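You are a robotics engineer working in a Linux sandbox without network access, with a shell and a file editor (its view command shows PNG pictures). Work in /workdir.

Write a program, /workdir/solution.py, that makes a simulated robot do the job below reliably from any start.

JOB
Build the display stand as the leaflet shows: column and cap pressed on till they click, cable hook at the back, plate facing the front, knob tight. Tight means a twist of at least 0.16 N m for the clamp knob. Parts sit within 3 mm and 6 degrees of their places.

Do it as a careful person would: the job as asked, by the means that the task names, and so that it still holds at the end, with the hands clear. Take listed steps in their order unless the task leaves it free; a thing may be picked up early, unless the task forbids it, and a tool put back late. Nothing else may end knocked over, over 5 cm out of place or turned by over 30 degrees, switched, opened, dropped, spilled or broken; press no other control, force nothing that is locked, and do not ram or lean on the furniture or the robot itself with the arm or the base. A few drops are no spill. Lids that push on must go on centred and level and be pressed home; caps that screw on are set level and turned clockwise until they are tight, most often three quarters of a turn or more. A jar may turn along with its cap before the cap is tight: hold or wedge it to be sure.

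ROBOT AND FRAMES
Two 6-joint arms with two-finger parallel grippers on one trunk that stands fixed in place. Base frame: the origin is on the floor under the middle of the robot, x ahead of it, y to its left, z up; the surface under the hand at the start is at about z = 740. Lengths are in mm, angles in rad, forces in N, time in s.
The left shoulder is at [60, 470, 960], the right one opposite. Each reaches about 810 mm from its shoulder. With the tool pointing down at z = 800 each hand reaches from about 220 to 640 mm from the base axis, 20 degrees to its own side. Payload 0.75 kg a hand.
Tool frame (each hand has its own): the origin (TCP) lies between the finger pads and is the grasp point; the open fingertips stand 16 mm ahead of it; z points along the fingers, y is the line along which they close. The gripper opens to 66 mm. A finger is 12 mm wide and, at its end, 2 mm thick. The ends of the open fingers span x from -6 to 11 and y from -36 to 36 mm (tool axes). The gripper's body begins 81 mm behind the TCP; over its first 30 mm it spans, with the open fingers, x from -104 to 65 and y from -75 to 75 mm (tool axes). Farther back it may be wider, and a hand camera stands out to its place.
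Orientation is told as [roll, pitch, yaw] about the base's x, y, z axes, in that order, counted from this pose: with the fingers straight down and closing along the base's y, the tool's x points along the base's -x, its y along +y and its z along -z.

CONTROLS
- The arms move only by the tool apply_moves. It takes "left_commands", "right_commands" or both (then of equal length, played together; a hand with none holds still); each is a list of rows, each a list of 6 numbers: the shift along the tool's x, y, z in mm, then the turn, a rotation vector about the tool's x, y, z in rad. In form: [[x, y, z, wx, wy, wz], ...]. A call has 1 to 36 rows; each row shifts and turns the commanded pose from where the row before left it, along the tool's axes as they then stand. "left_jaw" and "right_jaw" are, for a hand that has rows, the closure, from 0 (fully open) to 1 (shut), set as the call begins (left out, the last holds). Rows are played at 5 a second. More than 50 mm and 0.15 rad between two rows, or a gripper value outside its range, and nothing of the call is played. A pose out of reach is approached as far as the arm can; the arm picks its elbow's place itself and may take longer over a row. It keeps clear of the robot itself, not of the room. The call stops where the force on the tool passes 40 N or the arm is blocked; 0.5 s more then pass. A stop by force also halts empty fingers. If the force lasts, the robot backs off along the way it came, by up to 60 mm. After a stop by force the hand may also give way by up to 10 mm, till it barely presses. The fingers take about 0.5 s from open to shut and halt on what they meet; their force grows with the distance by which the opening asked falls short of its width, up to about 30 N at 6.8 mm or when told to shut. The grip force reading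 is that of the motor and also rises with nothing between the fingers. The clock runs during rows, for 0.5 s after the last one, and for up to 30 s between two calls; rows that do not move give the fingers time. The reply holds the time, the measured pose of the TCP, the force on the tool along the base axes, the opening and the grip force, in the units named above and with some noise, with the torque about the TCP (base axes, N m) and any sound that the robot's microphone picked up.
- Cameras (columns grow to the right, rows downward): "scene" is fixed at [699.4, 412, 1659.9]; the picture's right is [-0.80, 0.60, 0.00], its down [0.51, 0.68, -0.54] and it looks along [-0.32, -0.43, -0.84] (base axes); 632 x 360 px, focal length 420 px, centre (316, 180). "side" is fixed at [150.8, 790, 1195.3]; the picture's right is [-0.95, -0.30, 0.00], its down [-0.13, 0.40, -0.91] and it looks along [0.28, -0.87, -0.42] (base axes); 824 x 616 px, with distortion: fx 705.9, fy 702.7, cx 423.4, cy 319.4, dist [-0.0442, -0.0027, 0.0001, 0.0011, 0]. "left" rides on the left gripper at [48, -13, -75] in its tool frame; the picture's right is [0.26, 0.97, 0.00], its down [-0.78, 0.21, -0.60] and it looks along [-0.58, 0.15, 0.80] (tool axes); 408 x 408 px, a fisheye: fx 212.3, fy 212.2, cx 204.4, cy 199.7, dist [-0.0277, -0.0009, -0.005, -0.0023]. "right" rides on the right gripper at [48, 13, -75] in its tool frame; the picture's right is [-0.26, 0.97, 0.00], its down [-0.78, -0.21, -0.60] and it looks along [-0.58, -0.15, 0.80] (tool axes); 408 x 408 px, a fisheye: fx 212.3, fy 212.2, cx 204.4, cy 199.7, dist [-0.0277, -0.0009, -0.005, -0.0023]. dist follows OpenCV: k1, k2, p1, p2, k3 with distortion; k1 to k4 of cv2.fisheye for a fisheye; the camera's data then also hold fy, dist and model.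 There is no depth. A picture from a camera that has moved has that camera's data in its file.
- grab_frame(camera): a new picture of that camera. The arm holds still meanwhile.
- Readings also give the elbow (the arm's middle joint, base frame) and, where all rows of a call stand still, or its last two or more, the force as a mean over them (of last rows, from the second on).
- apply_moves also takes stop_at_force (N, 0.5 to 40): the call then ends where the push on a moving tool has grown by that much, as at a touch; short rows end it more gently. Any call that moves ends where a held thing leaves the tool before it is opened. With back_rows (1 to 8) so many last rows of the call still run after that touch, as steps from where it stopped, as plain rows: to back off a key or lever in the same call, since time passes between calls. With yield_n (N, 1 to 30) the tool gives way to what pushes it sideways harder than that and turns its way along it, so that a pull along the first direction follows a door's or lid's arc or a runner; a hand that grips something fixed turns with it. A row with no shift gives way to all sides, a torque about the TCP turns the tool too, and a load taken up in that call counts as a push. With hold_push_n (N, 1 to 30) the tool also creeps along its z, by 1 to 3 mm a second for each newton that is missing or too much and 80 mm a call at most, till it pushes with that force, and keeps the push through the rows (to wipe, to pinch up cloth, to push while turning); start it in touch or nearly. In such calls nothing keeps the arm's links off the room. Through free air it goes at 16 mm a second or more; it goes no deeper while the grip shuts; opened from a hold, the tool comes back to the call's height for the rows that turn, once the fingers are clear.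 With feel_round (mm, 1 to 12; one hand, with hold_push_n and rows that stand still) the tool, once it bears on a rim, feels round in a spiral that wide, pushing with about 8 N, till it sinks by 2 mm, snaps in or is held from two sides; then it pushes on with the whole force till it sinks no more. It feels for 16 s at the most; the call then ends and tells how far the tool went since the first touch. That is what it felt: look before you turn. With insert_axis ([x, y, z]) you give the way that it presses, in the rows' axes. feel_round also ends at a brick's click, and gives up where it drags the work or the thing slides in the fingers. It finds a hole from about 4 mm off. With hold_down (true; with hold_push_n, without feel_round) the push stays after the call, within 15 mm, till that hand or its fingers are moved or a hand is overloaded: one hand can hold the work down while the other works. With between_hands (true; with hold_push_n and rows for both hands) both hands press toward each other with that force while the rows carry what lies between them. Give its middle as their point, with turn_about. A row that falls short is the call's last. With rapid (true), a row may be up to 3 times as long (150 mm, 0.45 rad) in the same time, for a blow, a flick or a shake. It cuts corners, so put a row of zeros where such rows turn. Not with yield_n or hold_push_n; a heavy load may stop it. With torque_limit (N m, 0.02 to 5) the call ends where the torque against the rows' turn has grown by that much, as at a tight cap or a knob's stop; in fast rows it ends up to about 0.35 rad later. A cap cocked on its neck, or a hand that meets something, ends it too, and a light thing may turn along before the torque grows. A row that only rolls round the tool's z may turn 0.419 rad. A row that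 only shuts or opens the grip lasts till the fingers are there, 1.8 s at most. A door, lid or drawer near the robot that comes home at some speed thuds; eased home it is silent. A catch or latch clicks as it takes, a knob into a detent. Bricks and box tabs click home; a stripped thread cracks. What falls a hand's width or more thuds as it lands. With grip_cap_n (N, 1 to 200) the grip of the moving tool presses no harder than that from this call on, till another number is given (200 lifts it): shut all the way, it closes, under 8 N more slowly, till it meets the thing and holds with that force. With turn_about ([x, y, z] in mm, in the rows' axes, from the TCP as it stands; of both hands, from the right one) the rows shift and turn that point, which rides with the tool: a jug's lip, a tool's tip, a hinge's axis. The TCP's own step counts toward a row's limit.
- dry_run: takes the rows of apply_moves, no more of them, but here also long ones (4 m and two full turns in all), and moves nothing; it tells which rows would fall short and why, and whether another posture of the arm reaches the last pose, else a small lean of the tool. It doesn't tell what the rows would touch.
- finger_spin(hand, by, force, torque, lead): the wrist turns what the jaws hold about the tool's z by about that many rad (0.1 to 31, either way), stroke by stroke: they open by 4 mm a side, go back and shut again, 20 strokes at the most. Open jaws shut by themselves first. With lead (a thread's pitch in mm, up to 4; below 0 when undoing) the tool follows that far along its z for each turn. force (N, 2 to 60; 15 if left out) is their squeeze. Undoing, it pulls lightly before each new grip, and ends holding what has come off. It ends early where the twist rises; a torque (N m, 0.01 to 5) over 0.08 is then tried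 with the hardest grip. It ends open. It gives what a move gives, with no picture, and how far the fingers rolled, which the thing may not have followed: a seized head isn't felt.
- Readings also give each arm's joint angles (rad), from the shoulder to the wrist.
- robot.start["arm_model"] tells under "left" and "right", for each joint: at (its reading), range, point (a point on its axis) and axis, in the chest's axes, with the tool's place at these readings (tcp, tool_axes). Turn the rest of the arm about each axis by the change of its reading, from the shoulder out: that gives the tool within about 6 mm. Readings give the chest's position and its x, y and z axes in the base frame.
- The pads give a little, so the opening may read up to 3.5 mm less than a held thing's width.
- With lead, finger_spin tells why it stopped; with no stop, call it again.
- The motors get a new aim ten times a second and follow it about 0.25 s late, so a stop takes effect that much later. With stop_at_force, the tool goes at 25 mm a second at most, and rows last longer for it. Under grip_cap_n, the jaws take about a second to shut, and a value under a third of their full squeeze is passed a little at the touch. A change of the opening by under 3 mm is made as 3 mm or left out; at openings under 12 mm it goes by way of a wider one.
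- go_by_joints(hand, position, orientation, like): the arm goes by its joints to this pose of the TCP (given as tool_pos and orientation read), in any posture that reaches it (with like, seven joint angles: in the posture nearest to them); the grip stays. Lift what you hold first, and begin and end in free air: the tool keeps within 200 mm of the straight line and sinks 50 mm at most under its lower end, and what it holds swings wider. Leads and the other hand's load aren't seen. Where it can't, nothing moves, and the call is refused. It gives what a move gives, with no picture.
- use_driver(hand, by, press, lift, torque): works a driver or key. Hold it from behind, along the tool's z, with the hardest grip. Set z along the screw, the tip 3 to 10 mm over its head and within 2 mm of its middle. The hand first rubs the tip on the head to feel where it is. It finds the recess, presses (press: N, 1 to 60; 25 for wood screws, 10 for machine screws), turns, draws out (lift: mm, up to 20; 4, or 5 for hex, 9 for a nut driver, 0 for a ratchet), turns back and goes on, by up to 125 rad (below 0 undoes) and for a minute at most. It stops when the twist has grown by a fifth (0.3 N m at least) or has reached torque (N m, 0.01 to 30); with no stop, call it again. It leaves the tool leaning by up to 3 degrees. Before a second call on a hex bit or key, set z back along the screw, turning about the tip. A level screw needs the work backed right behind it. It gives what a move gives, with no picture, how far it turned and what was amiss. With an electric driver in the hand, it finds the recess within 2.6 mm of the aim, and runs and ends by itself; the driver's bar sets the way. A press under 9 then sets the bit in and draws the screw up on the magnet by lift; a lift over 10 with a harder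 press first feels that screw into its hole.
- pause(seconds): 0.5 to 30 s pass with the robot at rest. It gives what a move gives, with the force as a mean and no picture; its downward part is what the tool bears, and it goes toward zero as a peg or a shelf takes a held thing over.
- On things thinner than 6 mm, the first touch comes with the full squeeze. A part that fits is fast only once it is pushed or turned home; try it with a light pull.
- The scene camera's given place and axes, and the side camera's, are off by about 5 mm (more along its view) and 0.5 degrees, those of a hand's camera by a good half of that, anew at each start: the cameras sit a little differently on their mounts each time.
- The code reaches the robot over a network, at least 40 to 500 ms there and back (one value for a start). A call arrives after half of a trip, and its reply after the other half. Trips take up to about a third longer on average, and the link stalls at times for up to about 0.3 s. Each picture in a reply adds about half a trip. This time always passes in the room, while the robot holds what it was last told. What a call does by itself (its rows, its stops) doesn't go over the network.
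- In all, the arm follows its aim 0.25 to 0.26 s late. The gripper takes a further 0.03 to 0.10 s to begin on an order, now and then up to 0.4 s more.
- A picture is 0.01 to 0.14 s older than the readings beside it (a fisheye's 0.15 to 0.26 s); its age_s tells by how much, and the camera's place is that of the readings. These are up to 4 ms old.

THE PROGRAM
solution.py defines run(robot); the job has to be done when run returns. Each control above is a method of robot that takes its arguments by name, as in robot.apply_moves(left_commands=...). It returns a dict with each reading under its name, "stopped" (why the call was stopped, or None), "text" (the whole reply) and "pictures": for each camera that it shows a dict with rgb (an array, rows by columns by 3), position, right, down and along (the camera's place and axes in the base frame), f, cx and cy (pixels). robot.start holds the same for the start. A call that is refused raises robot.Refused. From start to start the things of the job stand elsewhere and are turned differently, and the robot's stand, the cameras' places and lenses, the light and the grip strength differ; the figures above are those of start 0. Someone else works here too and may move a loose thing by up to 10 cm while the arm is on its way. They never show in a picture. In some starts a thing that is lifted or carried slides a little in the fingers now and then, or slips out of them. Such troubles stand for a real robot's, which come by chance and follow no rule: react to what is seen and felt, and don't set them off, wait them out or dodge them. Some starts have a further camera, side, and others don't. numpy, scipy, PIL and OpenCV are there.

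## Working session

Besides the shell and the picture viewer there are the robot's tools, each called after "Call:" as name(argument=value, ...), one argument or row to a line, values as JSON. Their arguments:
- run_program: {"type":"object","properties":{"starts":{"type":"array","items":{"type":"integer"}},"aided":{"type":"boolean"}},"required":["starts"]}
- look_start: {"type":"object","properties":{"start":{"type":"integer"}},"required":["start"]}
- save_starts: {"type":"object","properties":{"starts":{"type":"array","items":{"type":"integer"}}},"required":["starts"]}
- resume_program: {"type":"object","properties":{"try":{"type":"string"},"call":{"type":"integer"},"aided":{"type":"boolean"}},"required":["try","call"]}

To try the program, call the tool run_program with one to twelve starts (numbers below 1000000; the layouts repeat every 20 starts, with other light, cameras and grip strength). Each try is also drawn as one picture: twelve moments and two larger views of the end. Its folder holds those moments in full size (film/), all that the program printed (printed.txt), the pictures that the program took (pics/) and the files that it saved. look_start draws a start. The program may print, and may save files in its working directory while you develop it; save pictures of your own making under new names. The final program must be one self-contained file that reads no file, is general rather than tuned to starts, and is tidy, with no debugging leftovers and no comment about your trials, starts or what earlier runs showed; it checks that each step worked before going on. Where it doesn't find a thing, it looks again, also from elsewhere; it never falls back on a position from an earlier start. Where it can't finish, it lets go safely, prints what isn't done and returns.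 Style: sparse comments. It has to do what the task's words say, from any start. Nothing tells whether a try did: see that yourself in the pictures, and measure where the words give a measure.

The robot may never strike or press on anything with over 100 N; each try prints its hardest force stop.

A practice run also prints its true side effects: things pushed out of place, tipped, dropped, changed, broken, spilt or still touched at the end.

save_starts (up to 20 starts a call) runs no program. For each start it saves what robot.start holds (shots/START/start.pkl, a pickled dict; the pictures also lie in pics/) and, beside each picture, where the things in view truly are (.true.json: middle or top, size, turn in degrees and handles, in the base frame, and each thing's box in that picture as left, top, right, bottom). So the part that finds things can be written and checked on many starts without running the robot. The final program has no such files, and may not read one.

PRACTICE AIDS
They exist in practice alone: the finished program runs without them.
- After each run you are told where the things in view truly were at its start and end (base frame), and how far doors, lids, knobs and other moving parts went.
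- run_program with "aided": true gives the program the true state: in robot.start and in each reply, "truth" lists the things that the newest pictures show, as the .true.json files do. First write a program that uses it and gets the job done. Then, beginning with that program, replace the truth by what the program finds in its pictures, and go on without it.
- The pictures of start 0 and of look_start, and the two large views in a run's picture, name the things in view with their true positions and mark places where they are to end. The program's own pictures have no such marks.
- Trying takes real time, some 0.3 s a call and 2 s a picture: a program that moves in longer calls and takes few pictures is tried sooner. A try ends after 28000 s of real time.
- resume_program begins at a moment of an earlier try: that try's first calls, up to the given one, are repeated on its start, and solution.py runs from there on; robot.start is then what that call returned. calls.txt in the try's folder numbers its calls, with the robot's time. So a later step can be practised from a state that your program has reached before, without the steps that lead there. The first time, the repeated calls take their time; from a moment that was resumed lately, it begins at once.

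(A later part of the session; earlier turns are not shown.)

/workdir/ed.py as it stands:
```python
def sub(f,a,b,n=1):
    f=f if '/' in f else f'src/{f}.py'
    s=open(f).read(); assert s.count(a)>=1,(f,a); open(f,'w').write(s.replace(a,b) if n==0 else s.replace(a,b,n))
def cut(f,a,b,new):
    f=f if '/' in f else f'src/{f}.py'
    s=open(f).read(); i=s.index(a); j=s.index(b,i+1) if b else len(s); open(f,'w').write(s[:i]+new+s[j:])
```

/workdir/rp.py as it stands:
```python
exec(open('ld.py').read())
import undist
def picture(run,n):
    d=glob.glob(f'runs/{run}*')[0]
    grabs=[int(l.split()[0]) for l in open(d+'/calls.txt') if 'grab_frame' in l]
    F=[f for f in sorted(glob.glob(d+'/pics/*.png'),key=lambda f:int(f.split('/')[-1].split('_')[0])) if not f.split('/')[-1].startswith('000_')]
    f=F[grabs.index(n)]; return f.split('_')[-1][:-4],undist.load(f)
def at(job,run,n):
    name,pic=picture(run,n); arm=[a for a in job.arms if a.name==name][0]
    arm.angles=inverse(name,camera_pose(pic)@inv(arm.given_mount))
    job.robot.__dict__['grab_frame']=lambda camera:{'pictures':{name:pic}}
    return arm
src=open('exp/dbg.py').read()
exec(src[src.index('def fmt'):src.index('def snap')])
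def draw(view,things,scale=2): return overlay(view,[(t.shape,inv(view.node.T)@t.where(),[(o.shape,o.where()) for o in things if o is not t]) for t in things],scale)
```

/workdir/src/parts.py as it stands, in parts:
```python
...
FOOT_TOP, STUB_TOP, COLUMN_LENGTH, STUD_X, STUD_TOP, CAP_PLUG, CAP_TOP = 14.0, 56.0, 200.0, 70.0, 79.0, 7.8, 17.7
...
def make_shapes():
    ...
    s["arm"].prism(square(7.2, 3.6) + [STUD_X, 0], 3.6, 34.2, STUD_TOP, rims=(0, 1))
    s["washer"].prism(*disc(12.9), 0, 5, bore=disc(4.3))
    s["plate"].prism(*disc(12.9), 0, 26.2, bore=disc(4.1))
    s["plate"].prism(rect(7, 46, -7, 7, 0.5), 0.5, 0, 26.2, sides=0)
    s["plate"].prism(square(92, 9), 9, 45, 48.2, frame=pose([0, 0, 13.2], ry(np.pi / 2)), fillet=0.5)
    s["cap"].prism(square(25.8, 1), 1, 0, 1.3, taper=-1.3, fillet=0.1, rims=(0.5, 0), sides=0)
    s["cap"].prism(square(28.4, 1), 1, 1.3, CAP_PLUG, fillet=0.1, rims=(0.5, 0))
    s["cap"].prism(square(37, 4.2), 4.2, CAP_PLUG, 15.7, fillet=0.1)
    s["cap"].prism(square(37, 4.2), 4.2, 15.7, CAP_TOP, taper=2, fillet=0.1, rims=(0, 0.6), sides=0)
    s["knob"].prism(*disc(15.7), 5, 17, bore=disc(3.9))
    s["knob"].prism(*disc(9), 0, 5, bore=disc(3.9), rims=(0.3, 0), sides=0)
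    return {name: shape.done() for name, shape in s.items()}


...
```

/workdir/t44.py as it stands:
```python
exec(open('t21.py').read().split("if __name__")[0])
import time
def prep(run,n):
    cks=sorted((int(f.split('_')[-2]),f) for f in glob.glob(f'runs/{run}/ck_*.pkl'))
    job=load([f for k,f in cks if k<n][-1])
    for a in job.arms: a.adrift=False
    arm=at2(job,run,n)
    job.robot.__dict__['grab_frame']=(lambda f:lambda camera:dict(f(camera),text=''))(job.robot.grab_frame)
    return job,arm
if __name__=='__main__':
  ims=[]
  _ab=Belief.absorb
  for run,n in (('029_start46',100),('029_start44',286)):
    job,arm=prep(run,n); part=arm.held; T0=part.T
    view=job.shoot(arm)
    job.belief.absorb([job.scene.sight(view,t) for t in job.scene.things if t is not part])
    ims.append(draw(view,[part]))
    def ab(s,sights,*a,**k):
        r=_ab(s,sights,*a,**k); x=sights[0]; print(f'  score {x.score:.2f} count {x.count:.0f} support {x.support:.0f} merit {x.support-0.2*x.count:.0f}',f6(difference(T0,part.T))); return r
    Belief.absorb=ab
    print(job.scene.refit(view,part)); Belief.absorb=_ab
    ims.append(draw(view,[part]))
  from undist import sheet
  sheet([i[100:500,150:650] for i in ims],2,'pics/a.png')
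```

View /workdir/pics/a.png

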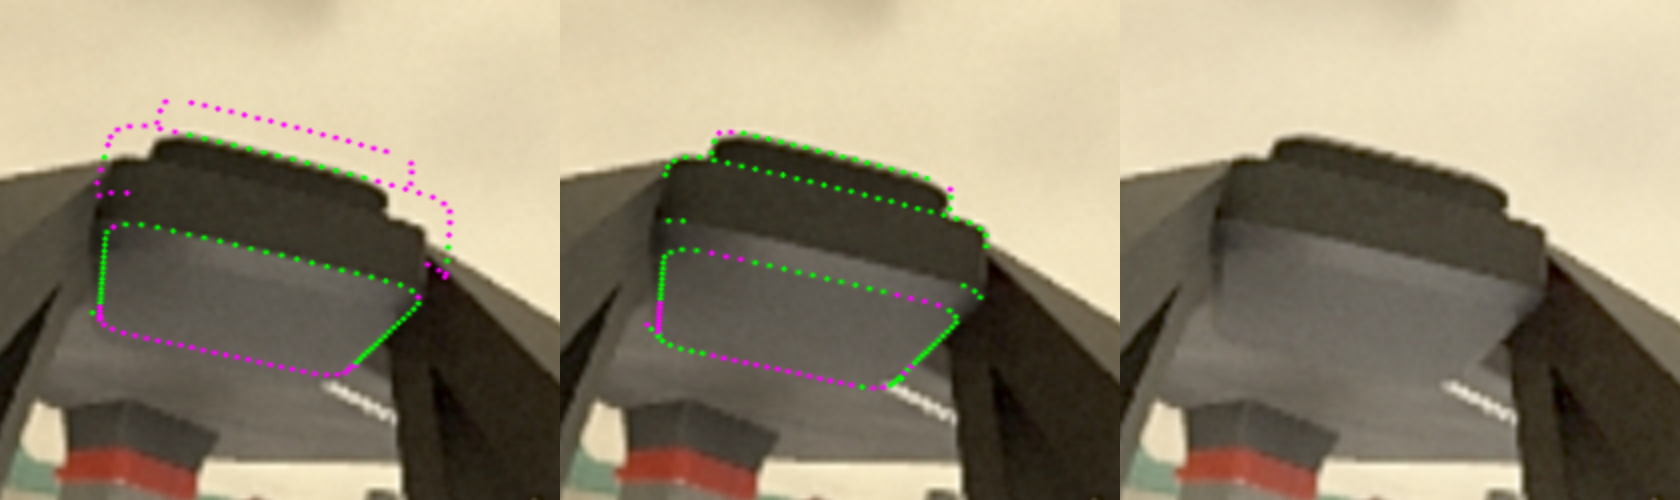

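```bash
cd /workdir; cat t21.py | head -30; python3 - <<'EOF'
from ed import *
sub('parts','15.7, CAP_TOP, taper=2, fillet','15.7, CAP_TOP, taper=2.1, fillet')
EOF
python3 t52.py | head -8;  python3 t52.py | tail -9
```

```text
# dataset: states just before choose_fit
exec(open('rp.py').read())
import re
def cases():
    for d in sorted(glob.glob('runs/025_start*')):
        run=d.split('/')[1]
        cks=sorted((int(f.split('_')[-2]),f) for f in glob.glob(d+'/ck_*.pkl'))
        last=None
        for l in open(d+'/printed.txt'):
            m=re.match(r'\[(\d+)\]     seen on post (\w+) ([\d.]+) (\(.*?\)) ?(.*)',l)
            if m:
                n=int(m[1]); c=[x for x in cks if x[0]<n][-1]
                yield run,n,m[2],float(m[3]),m[4],m[5],c
def prepare(run,n,ck):
    job=load(ck)
    for a in job.arms: a.calibrated=True; a.adrift=False
    arm=at(job,run+'/',n) if 0 else at2(job,run,n)
    if arm.partner.held is None: arm.partner.angles=posture(arm.partner,*PARK); arm.partner.reading=forward(arm.partner.name,arm.partner.angles)
    arm.width=OPEN
    return job,arm
def at2(job,run,n):
    d='runs/'+run
    grabs=[int(l.split()[0]) for l in open(d+'/calls.txt') if 'grab_frame' in l]
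    F=[f for f in sorted(glob.glob(d+'/pics/*.png'),key=lambda f:int(f.split('/')[-1].split('_')[0])) if not f.split('/')[-1].startswith('000_')]
    f=F[grabs.index(n)]; name,pic=f.split('_')[-1][:-4],undist.load(f)
    arm=[a for a in job.arms if a.name==name][0]
    arm.angles=inverse(name,camera_pose(pic)@inv(arm.given_mount))
    job.robot.__dict__['grab_frame']=lambda camera:{'pictures':{name:pic}}
    return arm
if __name__=='__main__':
left True [1.5 2.5 -1.6 -0.2 0.2 0.1] [0.36 0.41 0.52 0.   0.   0.  ] [0.32 0.98 0.63 0.02 0.01 0.02]
camera vs hand [-0.0 0.0 0.0 -0.0 -0.0 0.0]
0.61 count 97 merit 42 rate [0.32 0.83 0.56] 0.47 [-5.1 -0.0 4.1 -0.0 -0.6 -0.0] [-5.3 -0.1  4.2]
0.57 count 94 merit 37 rate [0.33 0.83 0.56] 0.48 [-5.9 -0.1 5.9 -0.1 0.0 -0.1] [-5.9 -0.   5.9]
0.46 count 103 merit 28 rate [0.26 0.75 0.55] 0.41 [-2.4 0.1 -2.6 0.2 -3.5 0.1] [-3.7  0.1 -2. ]
0.29 count 103 merit 10 rate [0.16 0.71 0.58] 0.36 [-0.8 0.1 -3.9 0.0 1.9 0.1] [-0.1  0.1 -4.3]
0.28 count 96 merit 9 rate [0.16 0.86 0.33] 0.33 [-9.0 -0.0 -3.7 -0.1 0.4 -0.1] [-8.8 -0.  -3.8]
0.22 count 104 merit 3 rate [0.14 0.85 0.36] 0.33 [-6.9 -0.1 -8.3 -0.2 0.1 0.0] [-6.8  0.  -8.3]
    score 0.34 count 103 support 36 merit 15 [ 0. -0. -0.] [0.0 -0.0 0.0 0.1 -0.0 0.0]
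    score 0.53 count 98 support 54 merit 34 [-4.5 -0.   1.4] [0.0 4.4 1.6 1.6 -0.0 -0.0]
    score 0.30 count 99 support 31 merit 11 [-20.2   0.3  -2.1] [-0.2 14.6 14.1 78.7 -0.2 0.1]
    score 0.61 count 95 support 60 merit 41 [-5.4 -0.1  4.5] [0.1 7.0 -0.2 0.5 -0.0 0.1]
    score 0.32 count 101 support 33 merit 13 [-19.4   0.1  -1.7] [-0.1 14.2 13.2 74.7 -0.3 0.2]
    score 0.61 count 95 support 60 merit 41 [-5.5 -0.   4.5] [0.0 7.1 -0.2 0.5 -0.0 -0.1]
    score 0.31 count 113 support 36 merit 13 [-15.5   0.1   1.2] [-0.1 13.0 8.6 51.1 -0.4 0.3]
    score 0.31 count 111 support 35 merit 13 [-20.8   0.   -3.9] [0.0 14.0 15.9 90.9 -0.8 0.4]
0.613708740356962
```

```bash
cd /workdir; ls; wc -l src/*; cat build.py
```

```text
D.json
build.py
colours.pkl
dev.py
ed.py
exp
lay
ld.py
o1.txt
o2.txt
old
pics
rp.py
runs
shots
show.py
skim.sh
solution.py
src
start0
t1.py
t10.py
t11.py
t12.py
t13.py
t14.py
t15.py
t16.py
t17.py
t18.py
t19.py
t2.py
t20.py
t21.py
t22.py
t23.py
t24.py
t25.py
t26.py
t27.py
t3.py
t4.py
t40.py
t41.py
t42.py
t43.py
t44.py
t45.py
t46.py
t47.py
t48.py
t5.py
t50.py
t51.py
t52.py
t6.py
t7.py
t8.py
t9.py
truth.py
undist.py
unused.py
   210 src/arm.py
   221 src/belief.py
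   407 src/find.py
   156 src/geo.py
    25 src/head.py
   349 src/job.py
    91 src/kin.py
   114 src/parts.py
   385 src/plan.py
   144 src/room.py
   179 src/shape.py
   111 src/view.py
   222 src/work.py
  2614 total
import os,sys
ORDER='head geo shape parts view belief arm room find plan work job'.split()
def source(mods=None):
    return ''.join(open(f'/workdir/src/{m}.py').read() for m in (mods or ORDER) if os.path.exists(f'/workdir/src/{m}.py'))
if __name__=='__main__' and sys.argv[0].endswith('build.py'):
    s=source()+''.join('\n\n'+open(f'/workdir/exp/{e}.py').read() for e in sys.argv[1:])
    compile(s,'solution.py','exec'); open('/workdir/solution.py','w').write(s.rstrip()+'\n')
```

```bash
cd /workdir; cat src/head.py src/geo.py src/shape.py src/parts.py
```

```text
"""Builds the display stand with two arms, guided by the cameras on their hands."""
import contextlib
import functools
import itertools

import cv2
import numpy as np
from scipy import ndimage
from scipy.spatial import ConvexHull
from scipy.spatial.distance import cdist
from scipy.spatial.transform import Rotation

TABLE, BOARD_TOP = 740.0, 748.0
UP = np.array([0.0, 0.0, 1.0])
DOWN = np.diag([-1.0, 1.0, -1.0])


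class Trouble(Exception):
    """A step did not work out as planned."""


class Defeat(Exception):
    """The job cannot be finished."""


# Geometry

def unit(v):
    v = np.asarray(v, float)
    return v / (np.linalg.norm(v, axis=-1, keepdims=True) + 1e-12)


def norm(v):
    return np.linalg.norm(v, axis=-1)


def dot(a, b):
    return np.einsum("...i,...i->...", a, b)


def wrap(a, period=2 * np.pi):
    return (a + period / 2) % period - period / 2


def batched(function, rows, size=40):
    return np.concatenate([function(rows[i:i + size]) for i in range(0, len(rows), size)] or [np.zeros(0)])


def about(axis, angle):
    i, j = (axis + 1) % 3, (axis + 2) % 3
    R = np.zeros(np.shape(angle) + (3, 3))
    R[..., axis, axis] = 1
    R[..., i, i] = R[..., j, j] = np.cos(angle)
    R[..., j, i], R[..., i, j] = np.sin(angle), -np.sin(angle)
    return R


def rx(angle):
    return about(0, angle)


def ry(angle):
    return about(1, angle)


def rz(angle):
    return about(2, angle)


def rotvec(w):
    return Rotation.from_rotvec(np.array(w, float)).as_matrix()


def pose(p=(0, 0, 0), R=np.eye(3)):
    T = np.zeros(np.broadcast_shapes(np.shape(p)[:-1], R.shape[:-2]) + (4, 4))
    T[..., :3, :3], T[..., :3, 3], T[..., 3, 3] = R, p, 1
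    return T


def inv(T):
    R = np.swapaxes(T[..., :3, :3], -1, -2)
    return pose(-(R @ T[..., :3, 3:])[..., 0], R)


def apply(T, P):
    shift = T[..., :3, 3] if np.ndim(P) == 1 else T[..., None, :3, 3]
    return np.asarray(P, float) @ np.swapaxes(T[..., :3, :3], -1, -2) + shift


def difference(A, B):
    D = inv(A) @ B
    return np.concatenate([D[..., :3, 3], Rotation.from_matrix(D[..., :3, :3]).as_rotvec()], -1)


def moved(T, d):
    return T @ pose(d[..., :3], rotvec(d[..., 3:]))


def raised(T, height):
    return pose(np.multiply.outer(height, UP)) @ T


def backed(T, distance):
    return T @ pose(np.multiply.outer(distance, -UP))


def adjoint(T):
    R = T[:3, :3]
    return np.block([[R, np.cross(T[:3, 3], R.T).T], [np.zeros((3, 3)), R]])


def heading(T):
    return np.arctan2(T[..., 1, 0], T[..., 0, 0])


def lean(T):
    return np.arccos(np.clip(T[..., 2, 2], -1, 1))


def aim(p, yaw=0.0, tilt=0.0):
    """A tool pose whose fingers point down, and by the tilt toward the yaw."""
    return pose(p, rz(yaw) @ ry(-np.asarray(tilt)) @ DOWN)


def line(A, B, step=8.0, turn=0.06):
    d = difference(A, B)
    count = int(max(norm(d[:3]) / step, norm(d[3:]) / turn)) + 1
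    return moved(A, np.linspace(0, 1, count + 1)[1:, None] * d)


# Arm kinematics

UPPER, FORE, HAND, ELBOW_OFFSET = 305.9, 300.0, 199.7, 0.197
WRIST_TO_TOOL = np.array([[0.0, 0, 1], [0, 1, 0], [-1, 0, 0]])
SIDE = {"left": -1.0, "right": 1.0}
LOWEST = np.array([-2.9, -1.7, ELBOW_OFFSET + 0.3, -2.9, -1.7, -2.93])
HIGHEST = np.array([2.9, 1.17, 2.85, 2.9, 2.1, 2.93])


def shoulder(hand):
    return np.array([60.0, -470.0 * SIDE[hand], 960.0])


def links(hand, q):
    """The poses of the forearm, at the elbow, and of the tool."""
    s = SIDE[hand]
    plane = rz(s * q[..., 0])
    elbow = shoulder(hand) + (plane @ ry(q[..., 1] + ELBOW_OFFSET))[..., 2] * UPPER
    fore = plane @ ry(q[..., 1] + q[..., 2] - np.pi / 2)
    R = fore @ rx(s * q[..., 3]) @ ry(q[..., 4]) @ rx(s * q[..., 5]) @ WRIST_TO_TOOL
    return pose(elbow, fore), pose(elbow + fore[..., 0] * FORE + R[..., 2] * HAND, R)


def forward(hand, q):
    return links(hand, q)[1]


def inverse(hand, T, near=None):
    """Joint angles for tool poses; out of reach, the elbow comes out straight."""
    s = SIDE[hand]
    w = T[..., :3, 3] - T[..., :3, 2] * HAND - shoulder(hand)
    d = norm(w).clip(20, UPPER + FORE - 1e-6)
    azimuth = np.arctan2(w[..., 1], w[..., 0])
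    bend = np.pi - np.arccos((UPPER ** 2 + FORE ** 2 - d * d) / (2 * UPPER * FORE))
    rise = np.arcsin(unit(w)[..., 2]) + np.arccos((UPPER ** 2 + d * d - FORE ** 2) / (2 * UPPER * d))
    M = np.swapaxes(rz(azimuth) @ ry(bend - rise), -1, -2) @ T[..., :3, :3] @ WRIST_TO_TOOL.T
    q = np.stack([s * azimuth, np.pi / 2 - ELBOW_OFFSET - rise, bend + ELBOW_OFFSET,
                  s * np.arctan2(M[..., 1, 0], -M[..., 2, 0]), np.arccos(np.clip(M[..., 0, 0], -1, 1)),
                  s * np.arctan2(M[..., 0, 1], M[..., 0, 2])], -1)
    flip = np.abs(q[..., 3]) > 2.2 if near is None else np.abs(q[..., 3] - near[..., 3]) > np.pi / 2
    return np.where(flip[..., None], wrap(q * [1, 1, 1, 1, -1, 1] + [0, 0, 0, np.pi, 0, np.pi]), q)


def strain(q, lenient=False):
    """A cost that grows toward a stretched arm or a straight wrist, and is infinite beyond the joints' range."""
    cost = 8 * np.clip(0.8 - q[..., 2], 0, None) ** 2 + 25 * np.clip(0.45 - np.abs(q[..., 4]), 0, None) ** 2
    cost = cost + 0.03 * (q[..., 3] ** 2 + q[..., 5] ** 2) + 0.3 * (q[..., 4] < 0)
    margin = lenient * np.array([0, 0, 0.17, 0, 0, 0.08])
    return np.where(((q > LOWEST - margin) & (q < HIGHEST + margin)).all(-1), cost, np.inf)


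# Shapes

def rect(x0, x1, y0, y1, r=0.0):
    e = 1e-3
    return np.array([[x1 - r + e, y0 + r], [x1 - r + e, y1 - r + e], [x0 + r, y1 - r + e], [x0 + r, y0 + r]])


def square(size, r=0.0):
    return rect(-size / 2, size / 2, -size / 2, size / 2, r)


def planes_of(points):
    return np.unique(ConvexHull(points).equations.round(4), axis=0)


def lift(xy, z):
    xy = np.asarray(xy, float)
    return np.concatenate([xy, np.full(xy.shape[:-1] + (1,), float(z))], -1)


def side_normals(core):
    d = unit(np.roll(core, -1, 0) - core)
    return np.c_[d[:, 1], -d[:, 0]]


def corner_arcs(core, count):
    """For each corner of a polygon, outward directions that sweep round it."""
    n = side_normals(core)
    a1 = np.arctan2(n[:, 1], n[:, 0])
    a0 = np.roll(a1, 1)
    a = a0[:, None] + ((a1 - a0) % (2 * np.pi))[:, None] * np.asarray(count)
    return np.stack([np.cos(a), np.sin(a)], -1)


class Shape:
    """Convex pieces (some with a bore) and points along their rounded edges."""

    def __init__(self, step=1.5):
        self.step = step
        self.pieces, self.corners, self.rows = [], [], []

    def solid(self, points, bore=None):
        self.pieces.append((planes_of(points), bore))
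        self.corners.append(np.asarray(points, float))

    def edge(self, a, b, n1, n2, radius=0.0, weight=1.0):
        a, b = np.asarray(a, float), np.asarray(b, float)
        length = np.linalg.norm(b - a)
        count = int(round(length / self.step))
        for f in (np.arange(count) + 0.5) / max(count, 1):
            self.rows.append(np.r_[a + f * (b - a), (b - a) / length, unit(n1), unit(n2), radius, weight])

    def rim(self, core, r, z, up, slope, fillet, weight, inward=False, frame=np.eye(4), painted=False):
        normals = side_normals(core)
        spots = []
        for a, b, n in zip(core, np.roll(core, -1, 0), normals):
            count = int(round(np.linalg.norm(b - a) / self.step))
            spots += [(a + (b - a) * (i + 0.5) / count + r * n, n) for i in range(count)]
        count = int(round(r * np.pi / 2 / self.step))
        if count:
            for c, arc in zip(core, corner_arcs(core, (np.arange(count) + 0.5) / count)):
                spots += [(c + r * n, n) for n in arc]
        for p, n in spots:
            side = unit(lift(-n if inward else n, slope))
            top = unit(side + 0.05 * UP) if painted else up * UP
            a = lift(p, z) - fillet * (side + top) / (1 + side @ top)
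            R = frame[:3, :3]
            self.rows.append(np.r_[apply(frame, a), R @ [-n[1], n[0], 0], R @ side, R @ top, fillet, weight])

    def prism(self, core, r, z0, z1, taper=0.0, fillet=0.7, bore=None, rims=(1.0, 1.0), sides=1.0, frame=np.eye(4)):
        """A polygon grown by r, between two heights; its top is narrower by taper on each side."""
        normals = side_normals(core)
        before = np.roll(normals, 1, 0)
        round_one = np.ptp(core, axis=0).max() < 0.1
        top = core if round_one else core - taper * (normals + before) / (1 + dot(normals, before))[:, None]
        r_top = r - taper if round_one else r
        slope = taper / (z1 - z0)
        arcs = corner_arcs(core, np.linspace(0, 1, 5 if r > 5 else 3))
        points = np.concatenate([lift(core[:, None] + r * arcs, z0), lift(top[:, None] + r_top * arcs, z1)])
        hole = None
        if bore is not None:
            around = (bore[0][:, None] + bore[1] * corner_arcs(bore[0], np.linspace(0, 1, 4))).reshape(-1, 2)
            hole = planes_of(apply(frame, np.r_[lift(around, z0 - 50), lift(around, z1 + 50)]))
        self.solid(apply(frame, points.reshape(-1, 3)), hole)
        for ring, radius, z, up, weight in ((core, r, z0, -1, rims[0]), (top, r_top, z1, 1, rims[1])):
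            if weight:
                self.rim(ring, radius, z, up, slope, fillet, weight, frame=frame)
                if bore is not None:
                    self.rim(bore[0], bore[1], z, up, 0.0, min(fillet, 0.5), weight, True, frame)
        if sides:
            R = frame[:3, :3]
            for a, b, n1, n2 in zip(core, top, before, normals):
                self.edge(apply(frame, lift(a, z0 + fillet)), apply(frame, lift(b, z1 - fillet)),
                          R @ lift(n1, slope), R @ lift(n2, slope), (r + r_top) / 2, sides)

    def wire(self, path, radius):
        path = np.asarray(path, float)
        for a, b in zip(path, path[1:]):
            out, up = unit(np.cross(b - a, [0, 0, 1])), np.array([0, 0, 1.0])
            for n1, n2 in ((out, up), (up, -out), (-out, -up), (-up, out)):
                self.edge(a, b, n1, n2, radius)
            self.solid([end + 0.9 * radius * n for end in (a, b) for n in (out, up, -out, -up)])

    def box(self, x0, x1, y0, y1, z0, z1):
        self.solid(list(itertools.product((x0, x1), (y0, y1), (z0, z1))))

    def done(self):
        E = np.array(self.rows).reshape(-1, 14)
        n1, n2, r = E[:, 6:9], E[:, 9:12], E[:, 12:13]
        buried = [self.distance(E[:, :3] + a * (r + 0.4) - 0.3 * b) < 0 for a, b in ((n1, n2), (n2, n1))]
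        E = E[~buried[0] & ~buried[1]]
        self.axis, self.along, self.n1, self.n2 = E[:, 0:3], E[:, 3:6], E[:, 6:9], E[:, 9:12]
        self.radius, self.weight = E[:, 12], E[:, 13]
        self.points = np.concatenate(self.corners)
        self.centre, self.half = (self.points.min(0) + self.points.max(0)) / 2, np.ptp(self.points, axis=0) / 2
        self.reach = np.linalg.norm(self.points - self.centre, axis=1).max()
        return self

    def blocked(self, P, eye, margin=0.0):
        """Which of the straight lines from the points P to the eye pass through this shape."""
        hit = np.zeros(len(P), bool)
        margin = np.reshape(margin, (-1, 1))
        for planes, bore in self.pieces:
            t0, t1 = span(planes, P, eye, margin)
            inside = t0 < t1
            if bore is not None and inside.any():
                s0, s1 = span(bore, P, eye, -margin)
                inside &= (t0 < s0) | (t1 > s1)
            hit |= inside
        return hit

    def distance(self, P):
        """Roughly how far the points lie outside the shape."""
        best = np.full(P.shape[:-1], np.inf)
        for planes, bore in self.pieces:
            d = (P @ planes[:, :3].T + planes[:, 3]).max(-1)
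            if bore is not None:
                d = np.maximum(d, -(P @ bore[:, :3].T + bore[:, 3]).max(-1))
            best = np.minimum(best, d)
        return best

    def skin(self, spacing):
        """Points spread over the surface."""
        spots = []
        for corners in self.corners:
            for a, b, c in corners[ConvexHull(corners).simplices]:
                n = int(max(norm(a - b), norm(b - c), norm(c - a)) / (0.6 * spacing)) + 1
                i, j = np.triu_indices(n + 1)
                spots.append(a + np.outer(i, b - a) / n + np.outer(j - i, c - a) / n)
        spots = np.concatenate([self.points] + spots)
        return spots[np.unique(np.floor(spots / spacing), axis=0, return_index=True)[1]]

    def outline(self, eye, stride=1):
        """The edge points seen from the eye: place, direction, outward side, weight, whether a contour."""
        k = slice(stride // 2, None, stride)
        a, t, n1, n2, r, w = self.axis[k], self.along[k], self.n1[k], self.n2[k], self.radius[k], self.weight[k]
        v = eye - a
        front1, front2 = dot(n1, v) > r, dot(n2, v) > r
        contour = front1 != front2
        keep = contour | (front1 & front2 & (r < 1.6))
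        a, t, n1, n2, r, w, v, contour = (x[keep] for x in (a, t, n1, n2, r, w, v, contour))
        v = v - dot(v, t)[:, None] * t
        sine = np.clip(r / (np.linalg.norm(v, axis=1) + 1e-9), 0, 1)[:, None]
        m = unit(np.cross(t, v))
        m *= np.sign(dot(m, n1 + n2))[:, None]
        m = np.where(contour[:, None], m * np.sqrt(1 - sine ** 2) + unit(v) * sine, unit(n1 + n2))
        p = a + r[:, None] * m
        keep = ~self.blocked(p + m * (0.25 + 0.45 * np.minimum(r, 1.6))[:, None], eye)
        return p[keep], t[keep], m[keep], w[keep], contour[keep]


def span(planes, P, eye, margin):
    start = P @ planes[:, :3].T + planes[:, 3] - margin
    rate = (eye - P) @ planes[:, :3].T
    rate = np.where(np.abs(rate) < 1e-9, 1e-9, rate)
    t = -start / rate
    return np.where(rate < 0, t, 0).max(1).clip(0, None), np.where(rate > 0, t, 1).min(1).clip(None, 1)


# The parts, in mm: each has its origin at the bottom of its bore or stub, and x toward the stand's front

FOOT_TOP, STUB_TOP, COLUMN_LENGTH, STUD_X, STUD_TOP, CAP_PLUG, CAP_TOP = 14.0, 56.0, 200.0, 70.0, 79.0, 7.8, 17.7
# In how many turns about its upright axis a part looks the same
TURNS = {"foot": 1, "column": 4, "boot": 4, "clip": 1, "spacer": 4, "arm": 1, "washer": 12, "plate": 1, "cap": 4,
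         "knob": 12}
REVERSIBLE = ("spacer", "washer")


def disc(r):
    return square(2 * r, r), r


def sleeve(width, height, r=4.5, taper=0.0):
    s = Shape()
    s.prism(square(width, r), r, 0, height, taper=taper, bore=(square(37.5, 0.5), 0.5))
    return s


def make_shapes():
    s = {name: Shape() for name in ("column", "washer", "plate", "cap", "knob")}
    s["board"] = Shape(3.0)
    s["board"].prism(rect(-150.2, 150.2, -320.4, 320.4, 13), 13, -8, 0, fillet=1.0, rims=(0.3, 1), sides=0)
    s["foot"] = Shape(2.0)
    s["foot"].prism(np.array([[119.5, -78.3], [119.5, 78.3], [-9.4, 49.4], [-9.4, -49.4]]), 25.5, 0, FOOT_TOP,
                    fillet=3.0, rims=(0.4, 1))
    s["foot"].prism(square(28.7, 0.3), 0.3, FOOT_TOP, 48.2, fillet=0.1, rims=(0.5, 0))
    s["foot"].prism(square(28.7, 0.3), 0.3, 48.2, STUB_TOP, taper=1.75, fillet=0.1, rims=(0, 1))
    bore = square(29.3, 0.5), 0.5
    s["column"].prism(square(36, 4), 4, 0, COLUMN_LENGTH, fillet=0.3, bore=bore)
    s["column"].rim(square(36, 4), 4, 12, 1, 0, 0, 1, painted=True)
    s["boot"] = sleeve(56.4, 19.8, taper=5.0)
    s["clip"] = sleeve(47, 14)
    s["clip"].wire(lift([[-23.5, -12], [-42, -12], [-47.4, -6.4], [-47.4, 6.4], [-42, 12], [-32, 12]], 7), 2.8)
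    s["spacer"] = sleeve(45, 35, 4.2)
    s["arm"] = sleeve(49, 34.2)
    s["arm"].prism(rect(22, STUD_X, -13, 13, 0.1), 0.1, 0, 34.2, sides=0)
    s["arm"].prism(square(26, 13) + [STUD_X, 0], 13, 0, 34.2)
    s["arm"].prism(square(7.2, 3.6) + [STUD_X, 0], 3.6, 34.2, STUD_TOP, rims=(0, 1))
    s["washer"].prism(*disc(12.9), 0, 5, bore=disc(4.3))
    s["plate"].prism(*disc(12.9), 0, 26.2, bore=disc(4.1))
    s["plate"].prism(rect(7, 46, -7, 7, 0.5), 0.5, 0, 26.2, sides=0)
    s["plate"].prism(square(92, 9), 9, 45, 48.2, frame=pose([0, 0, 13.2], ry(np.pi / 2)), fillet=0.5)
    s["cap"].prism(square(25.8, 1), 1, 0, 1.3, taper=-1.3, fillet=0.1, rims=(0.5, 0), sides=0)
    s["cap"].prism(square(28.4, 1), 1, 1.3, CAP_PLUG, fillet=0.1, rims=(0.5, 0))
    s["cap"].prism(square(37, 4.2), 4.2, CAP_PLUG, 15.7, fillet=0.1)
    s["cap"].prism(square(37, 4.2), 4.2, 15.7, CAP_TOP, taper=2.1, fillet=0.1, rims=(0, 0.6), sides=0)
    s["knob"].prism(*disc(15.7), 5, 17, bore=disc(3.9))
    s["knob"].prism(*disc(9), 0, 5, bore=disc(3.9), rims=(0.3, 0), sides=0)
    return {name: shape.done() for name, shape in s.items()}


def make_finger():
    """One finger, with y counted from its gripping face."""
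    s = Shape()
    s.solid([[7.6, 0, 16], [-1.1, 0, 15.4], [7.6, 1.5, 16], [-1.1, 1.5, 15.4], [10.1, 3.95, 12], [-25.1, 6.9, -52],
             [19.5, 6, -40], [19.5, 26, -40], [-22, 7.5, -60], [-22, 26, -60], [20, 8, -60], [20, 26, -60]])
    s.solid([[x, y, z] for y in (7.5, 26.5) for x, z in ((19, -40), (26, -46), (29.5, -52), (28, -58), (19, -62))])
    s.box(-18, 21, 8, 26.5, -81, -60)
    return s.done()


def make_gripper():
    s = Shape()
    for box in ((-22, 24, -75, 75, -100, -78), (36, 66, -28, 28, -98, -70),
                (-104, -58, -22, 22, -135, -92), (-60, -20, -15, 15, -135, -105),
                (-25, 30, -30, 30, -160, -100), (-25, 25, -25, 25, -220, -160)):
        s.box(*box)
    return s.done()


def finger_edges(width):
    s = Shape(1.0)
    s.corners = [FINGER.points]
    for side in (1, -1):
        for a, b, n1, n2, weight in (([7.6, 0.05, 16], [-1.1, 0, 15.4], [0, -1, 0], [0, 0, 1], 2),
                                     ([-1.75, 0.37, 12], [-25.1, 6.9, -52], [0, -1, 0.1], [-1, 0, 0.3], 1),
                                     ([10.1, 3.95, 12], [17.5, 20.1, -25], [1, 0, 0.2], [0, 1, 0.3], 1)):
            flip, shift = np.array([1, side, 1]), np.array([0, width / 2, 0])
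            s.edge((a + shift) * flip, (b + shift) * flip, n1 * flip, n2 * flip, weight=weight)
    return s.done()


def block(*box):
    s = Shape()
    s.box(*box)
    return s.done()


def inner_middle(shape):
    points = shape.centre + shape.half * np.random.default_rng(0).uniform(-1, 1, (20000, 3))
    return points[shape.distance(points) < 0].mean(0)


def ways_to_lie(kind):
    """The poses in which a part can lie on level ground, with its middle over the origin; the upright one first."""
    planes, middle = planes_of(SHAPES[kind].points), MIDDLES[kind]
    found = {}
    for plane in planes[np.argsort(planes[:, 2])]:
        down, height = plane[:3], -plane @ np.r_[middle, 1]
        R = Rotation.align_vectors([-UP], [down])[0].as_matrix()
        around = middle + (rz(np.arange(8) * np.pi / 4) @ [2, 0, -height]) @ R
        if (around @ planes[:, :3].T + planes[:, 3]).max() < 0.02:
            key = tuple(down.round(1) + 0.0) if TURNS[kind] == 1 else round(down[2], 1)
            found.setdefault(key, pose(height * UP, R) @ pose(-middle))
    return [T for T in found.values() if T[2, 2] > -0.9 or kind not in REVERSIBLE]


SHAPES = make_shapes()
MIDDLES = {kind: inner_middle(shape) for kind, shape in SHAPES.items()}
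RESTS = {kind: ways_to_lie(kind)[:1 if kind in ("foot", "washer") else None] for kind in TURNS}
FINGER, GRIPPER = make_finger(), make_gripper()
```

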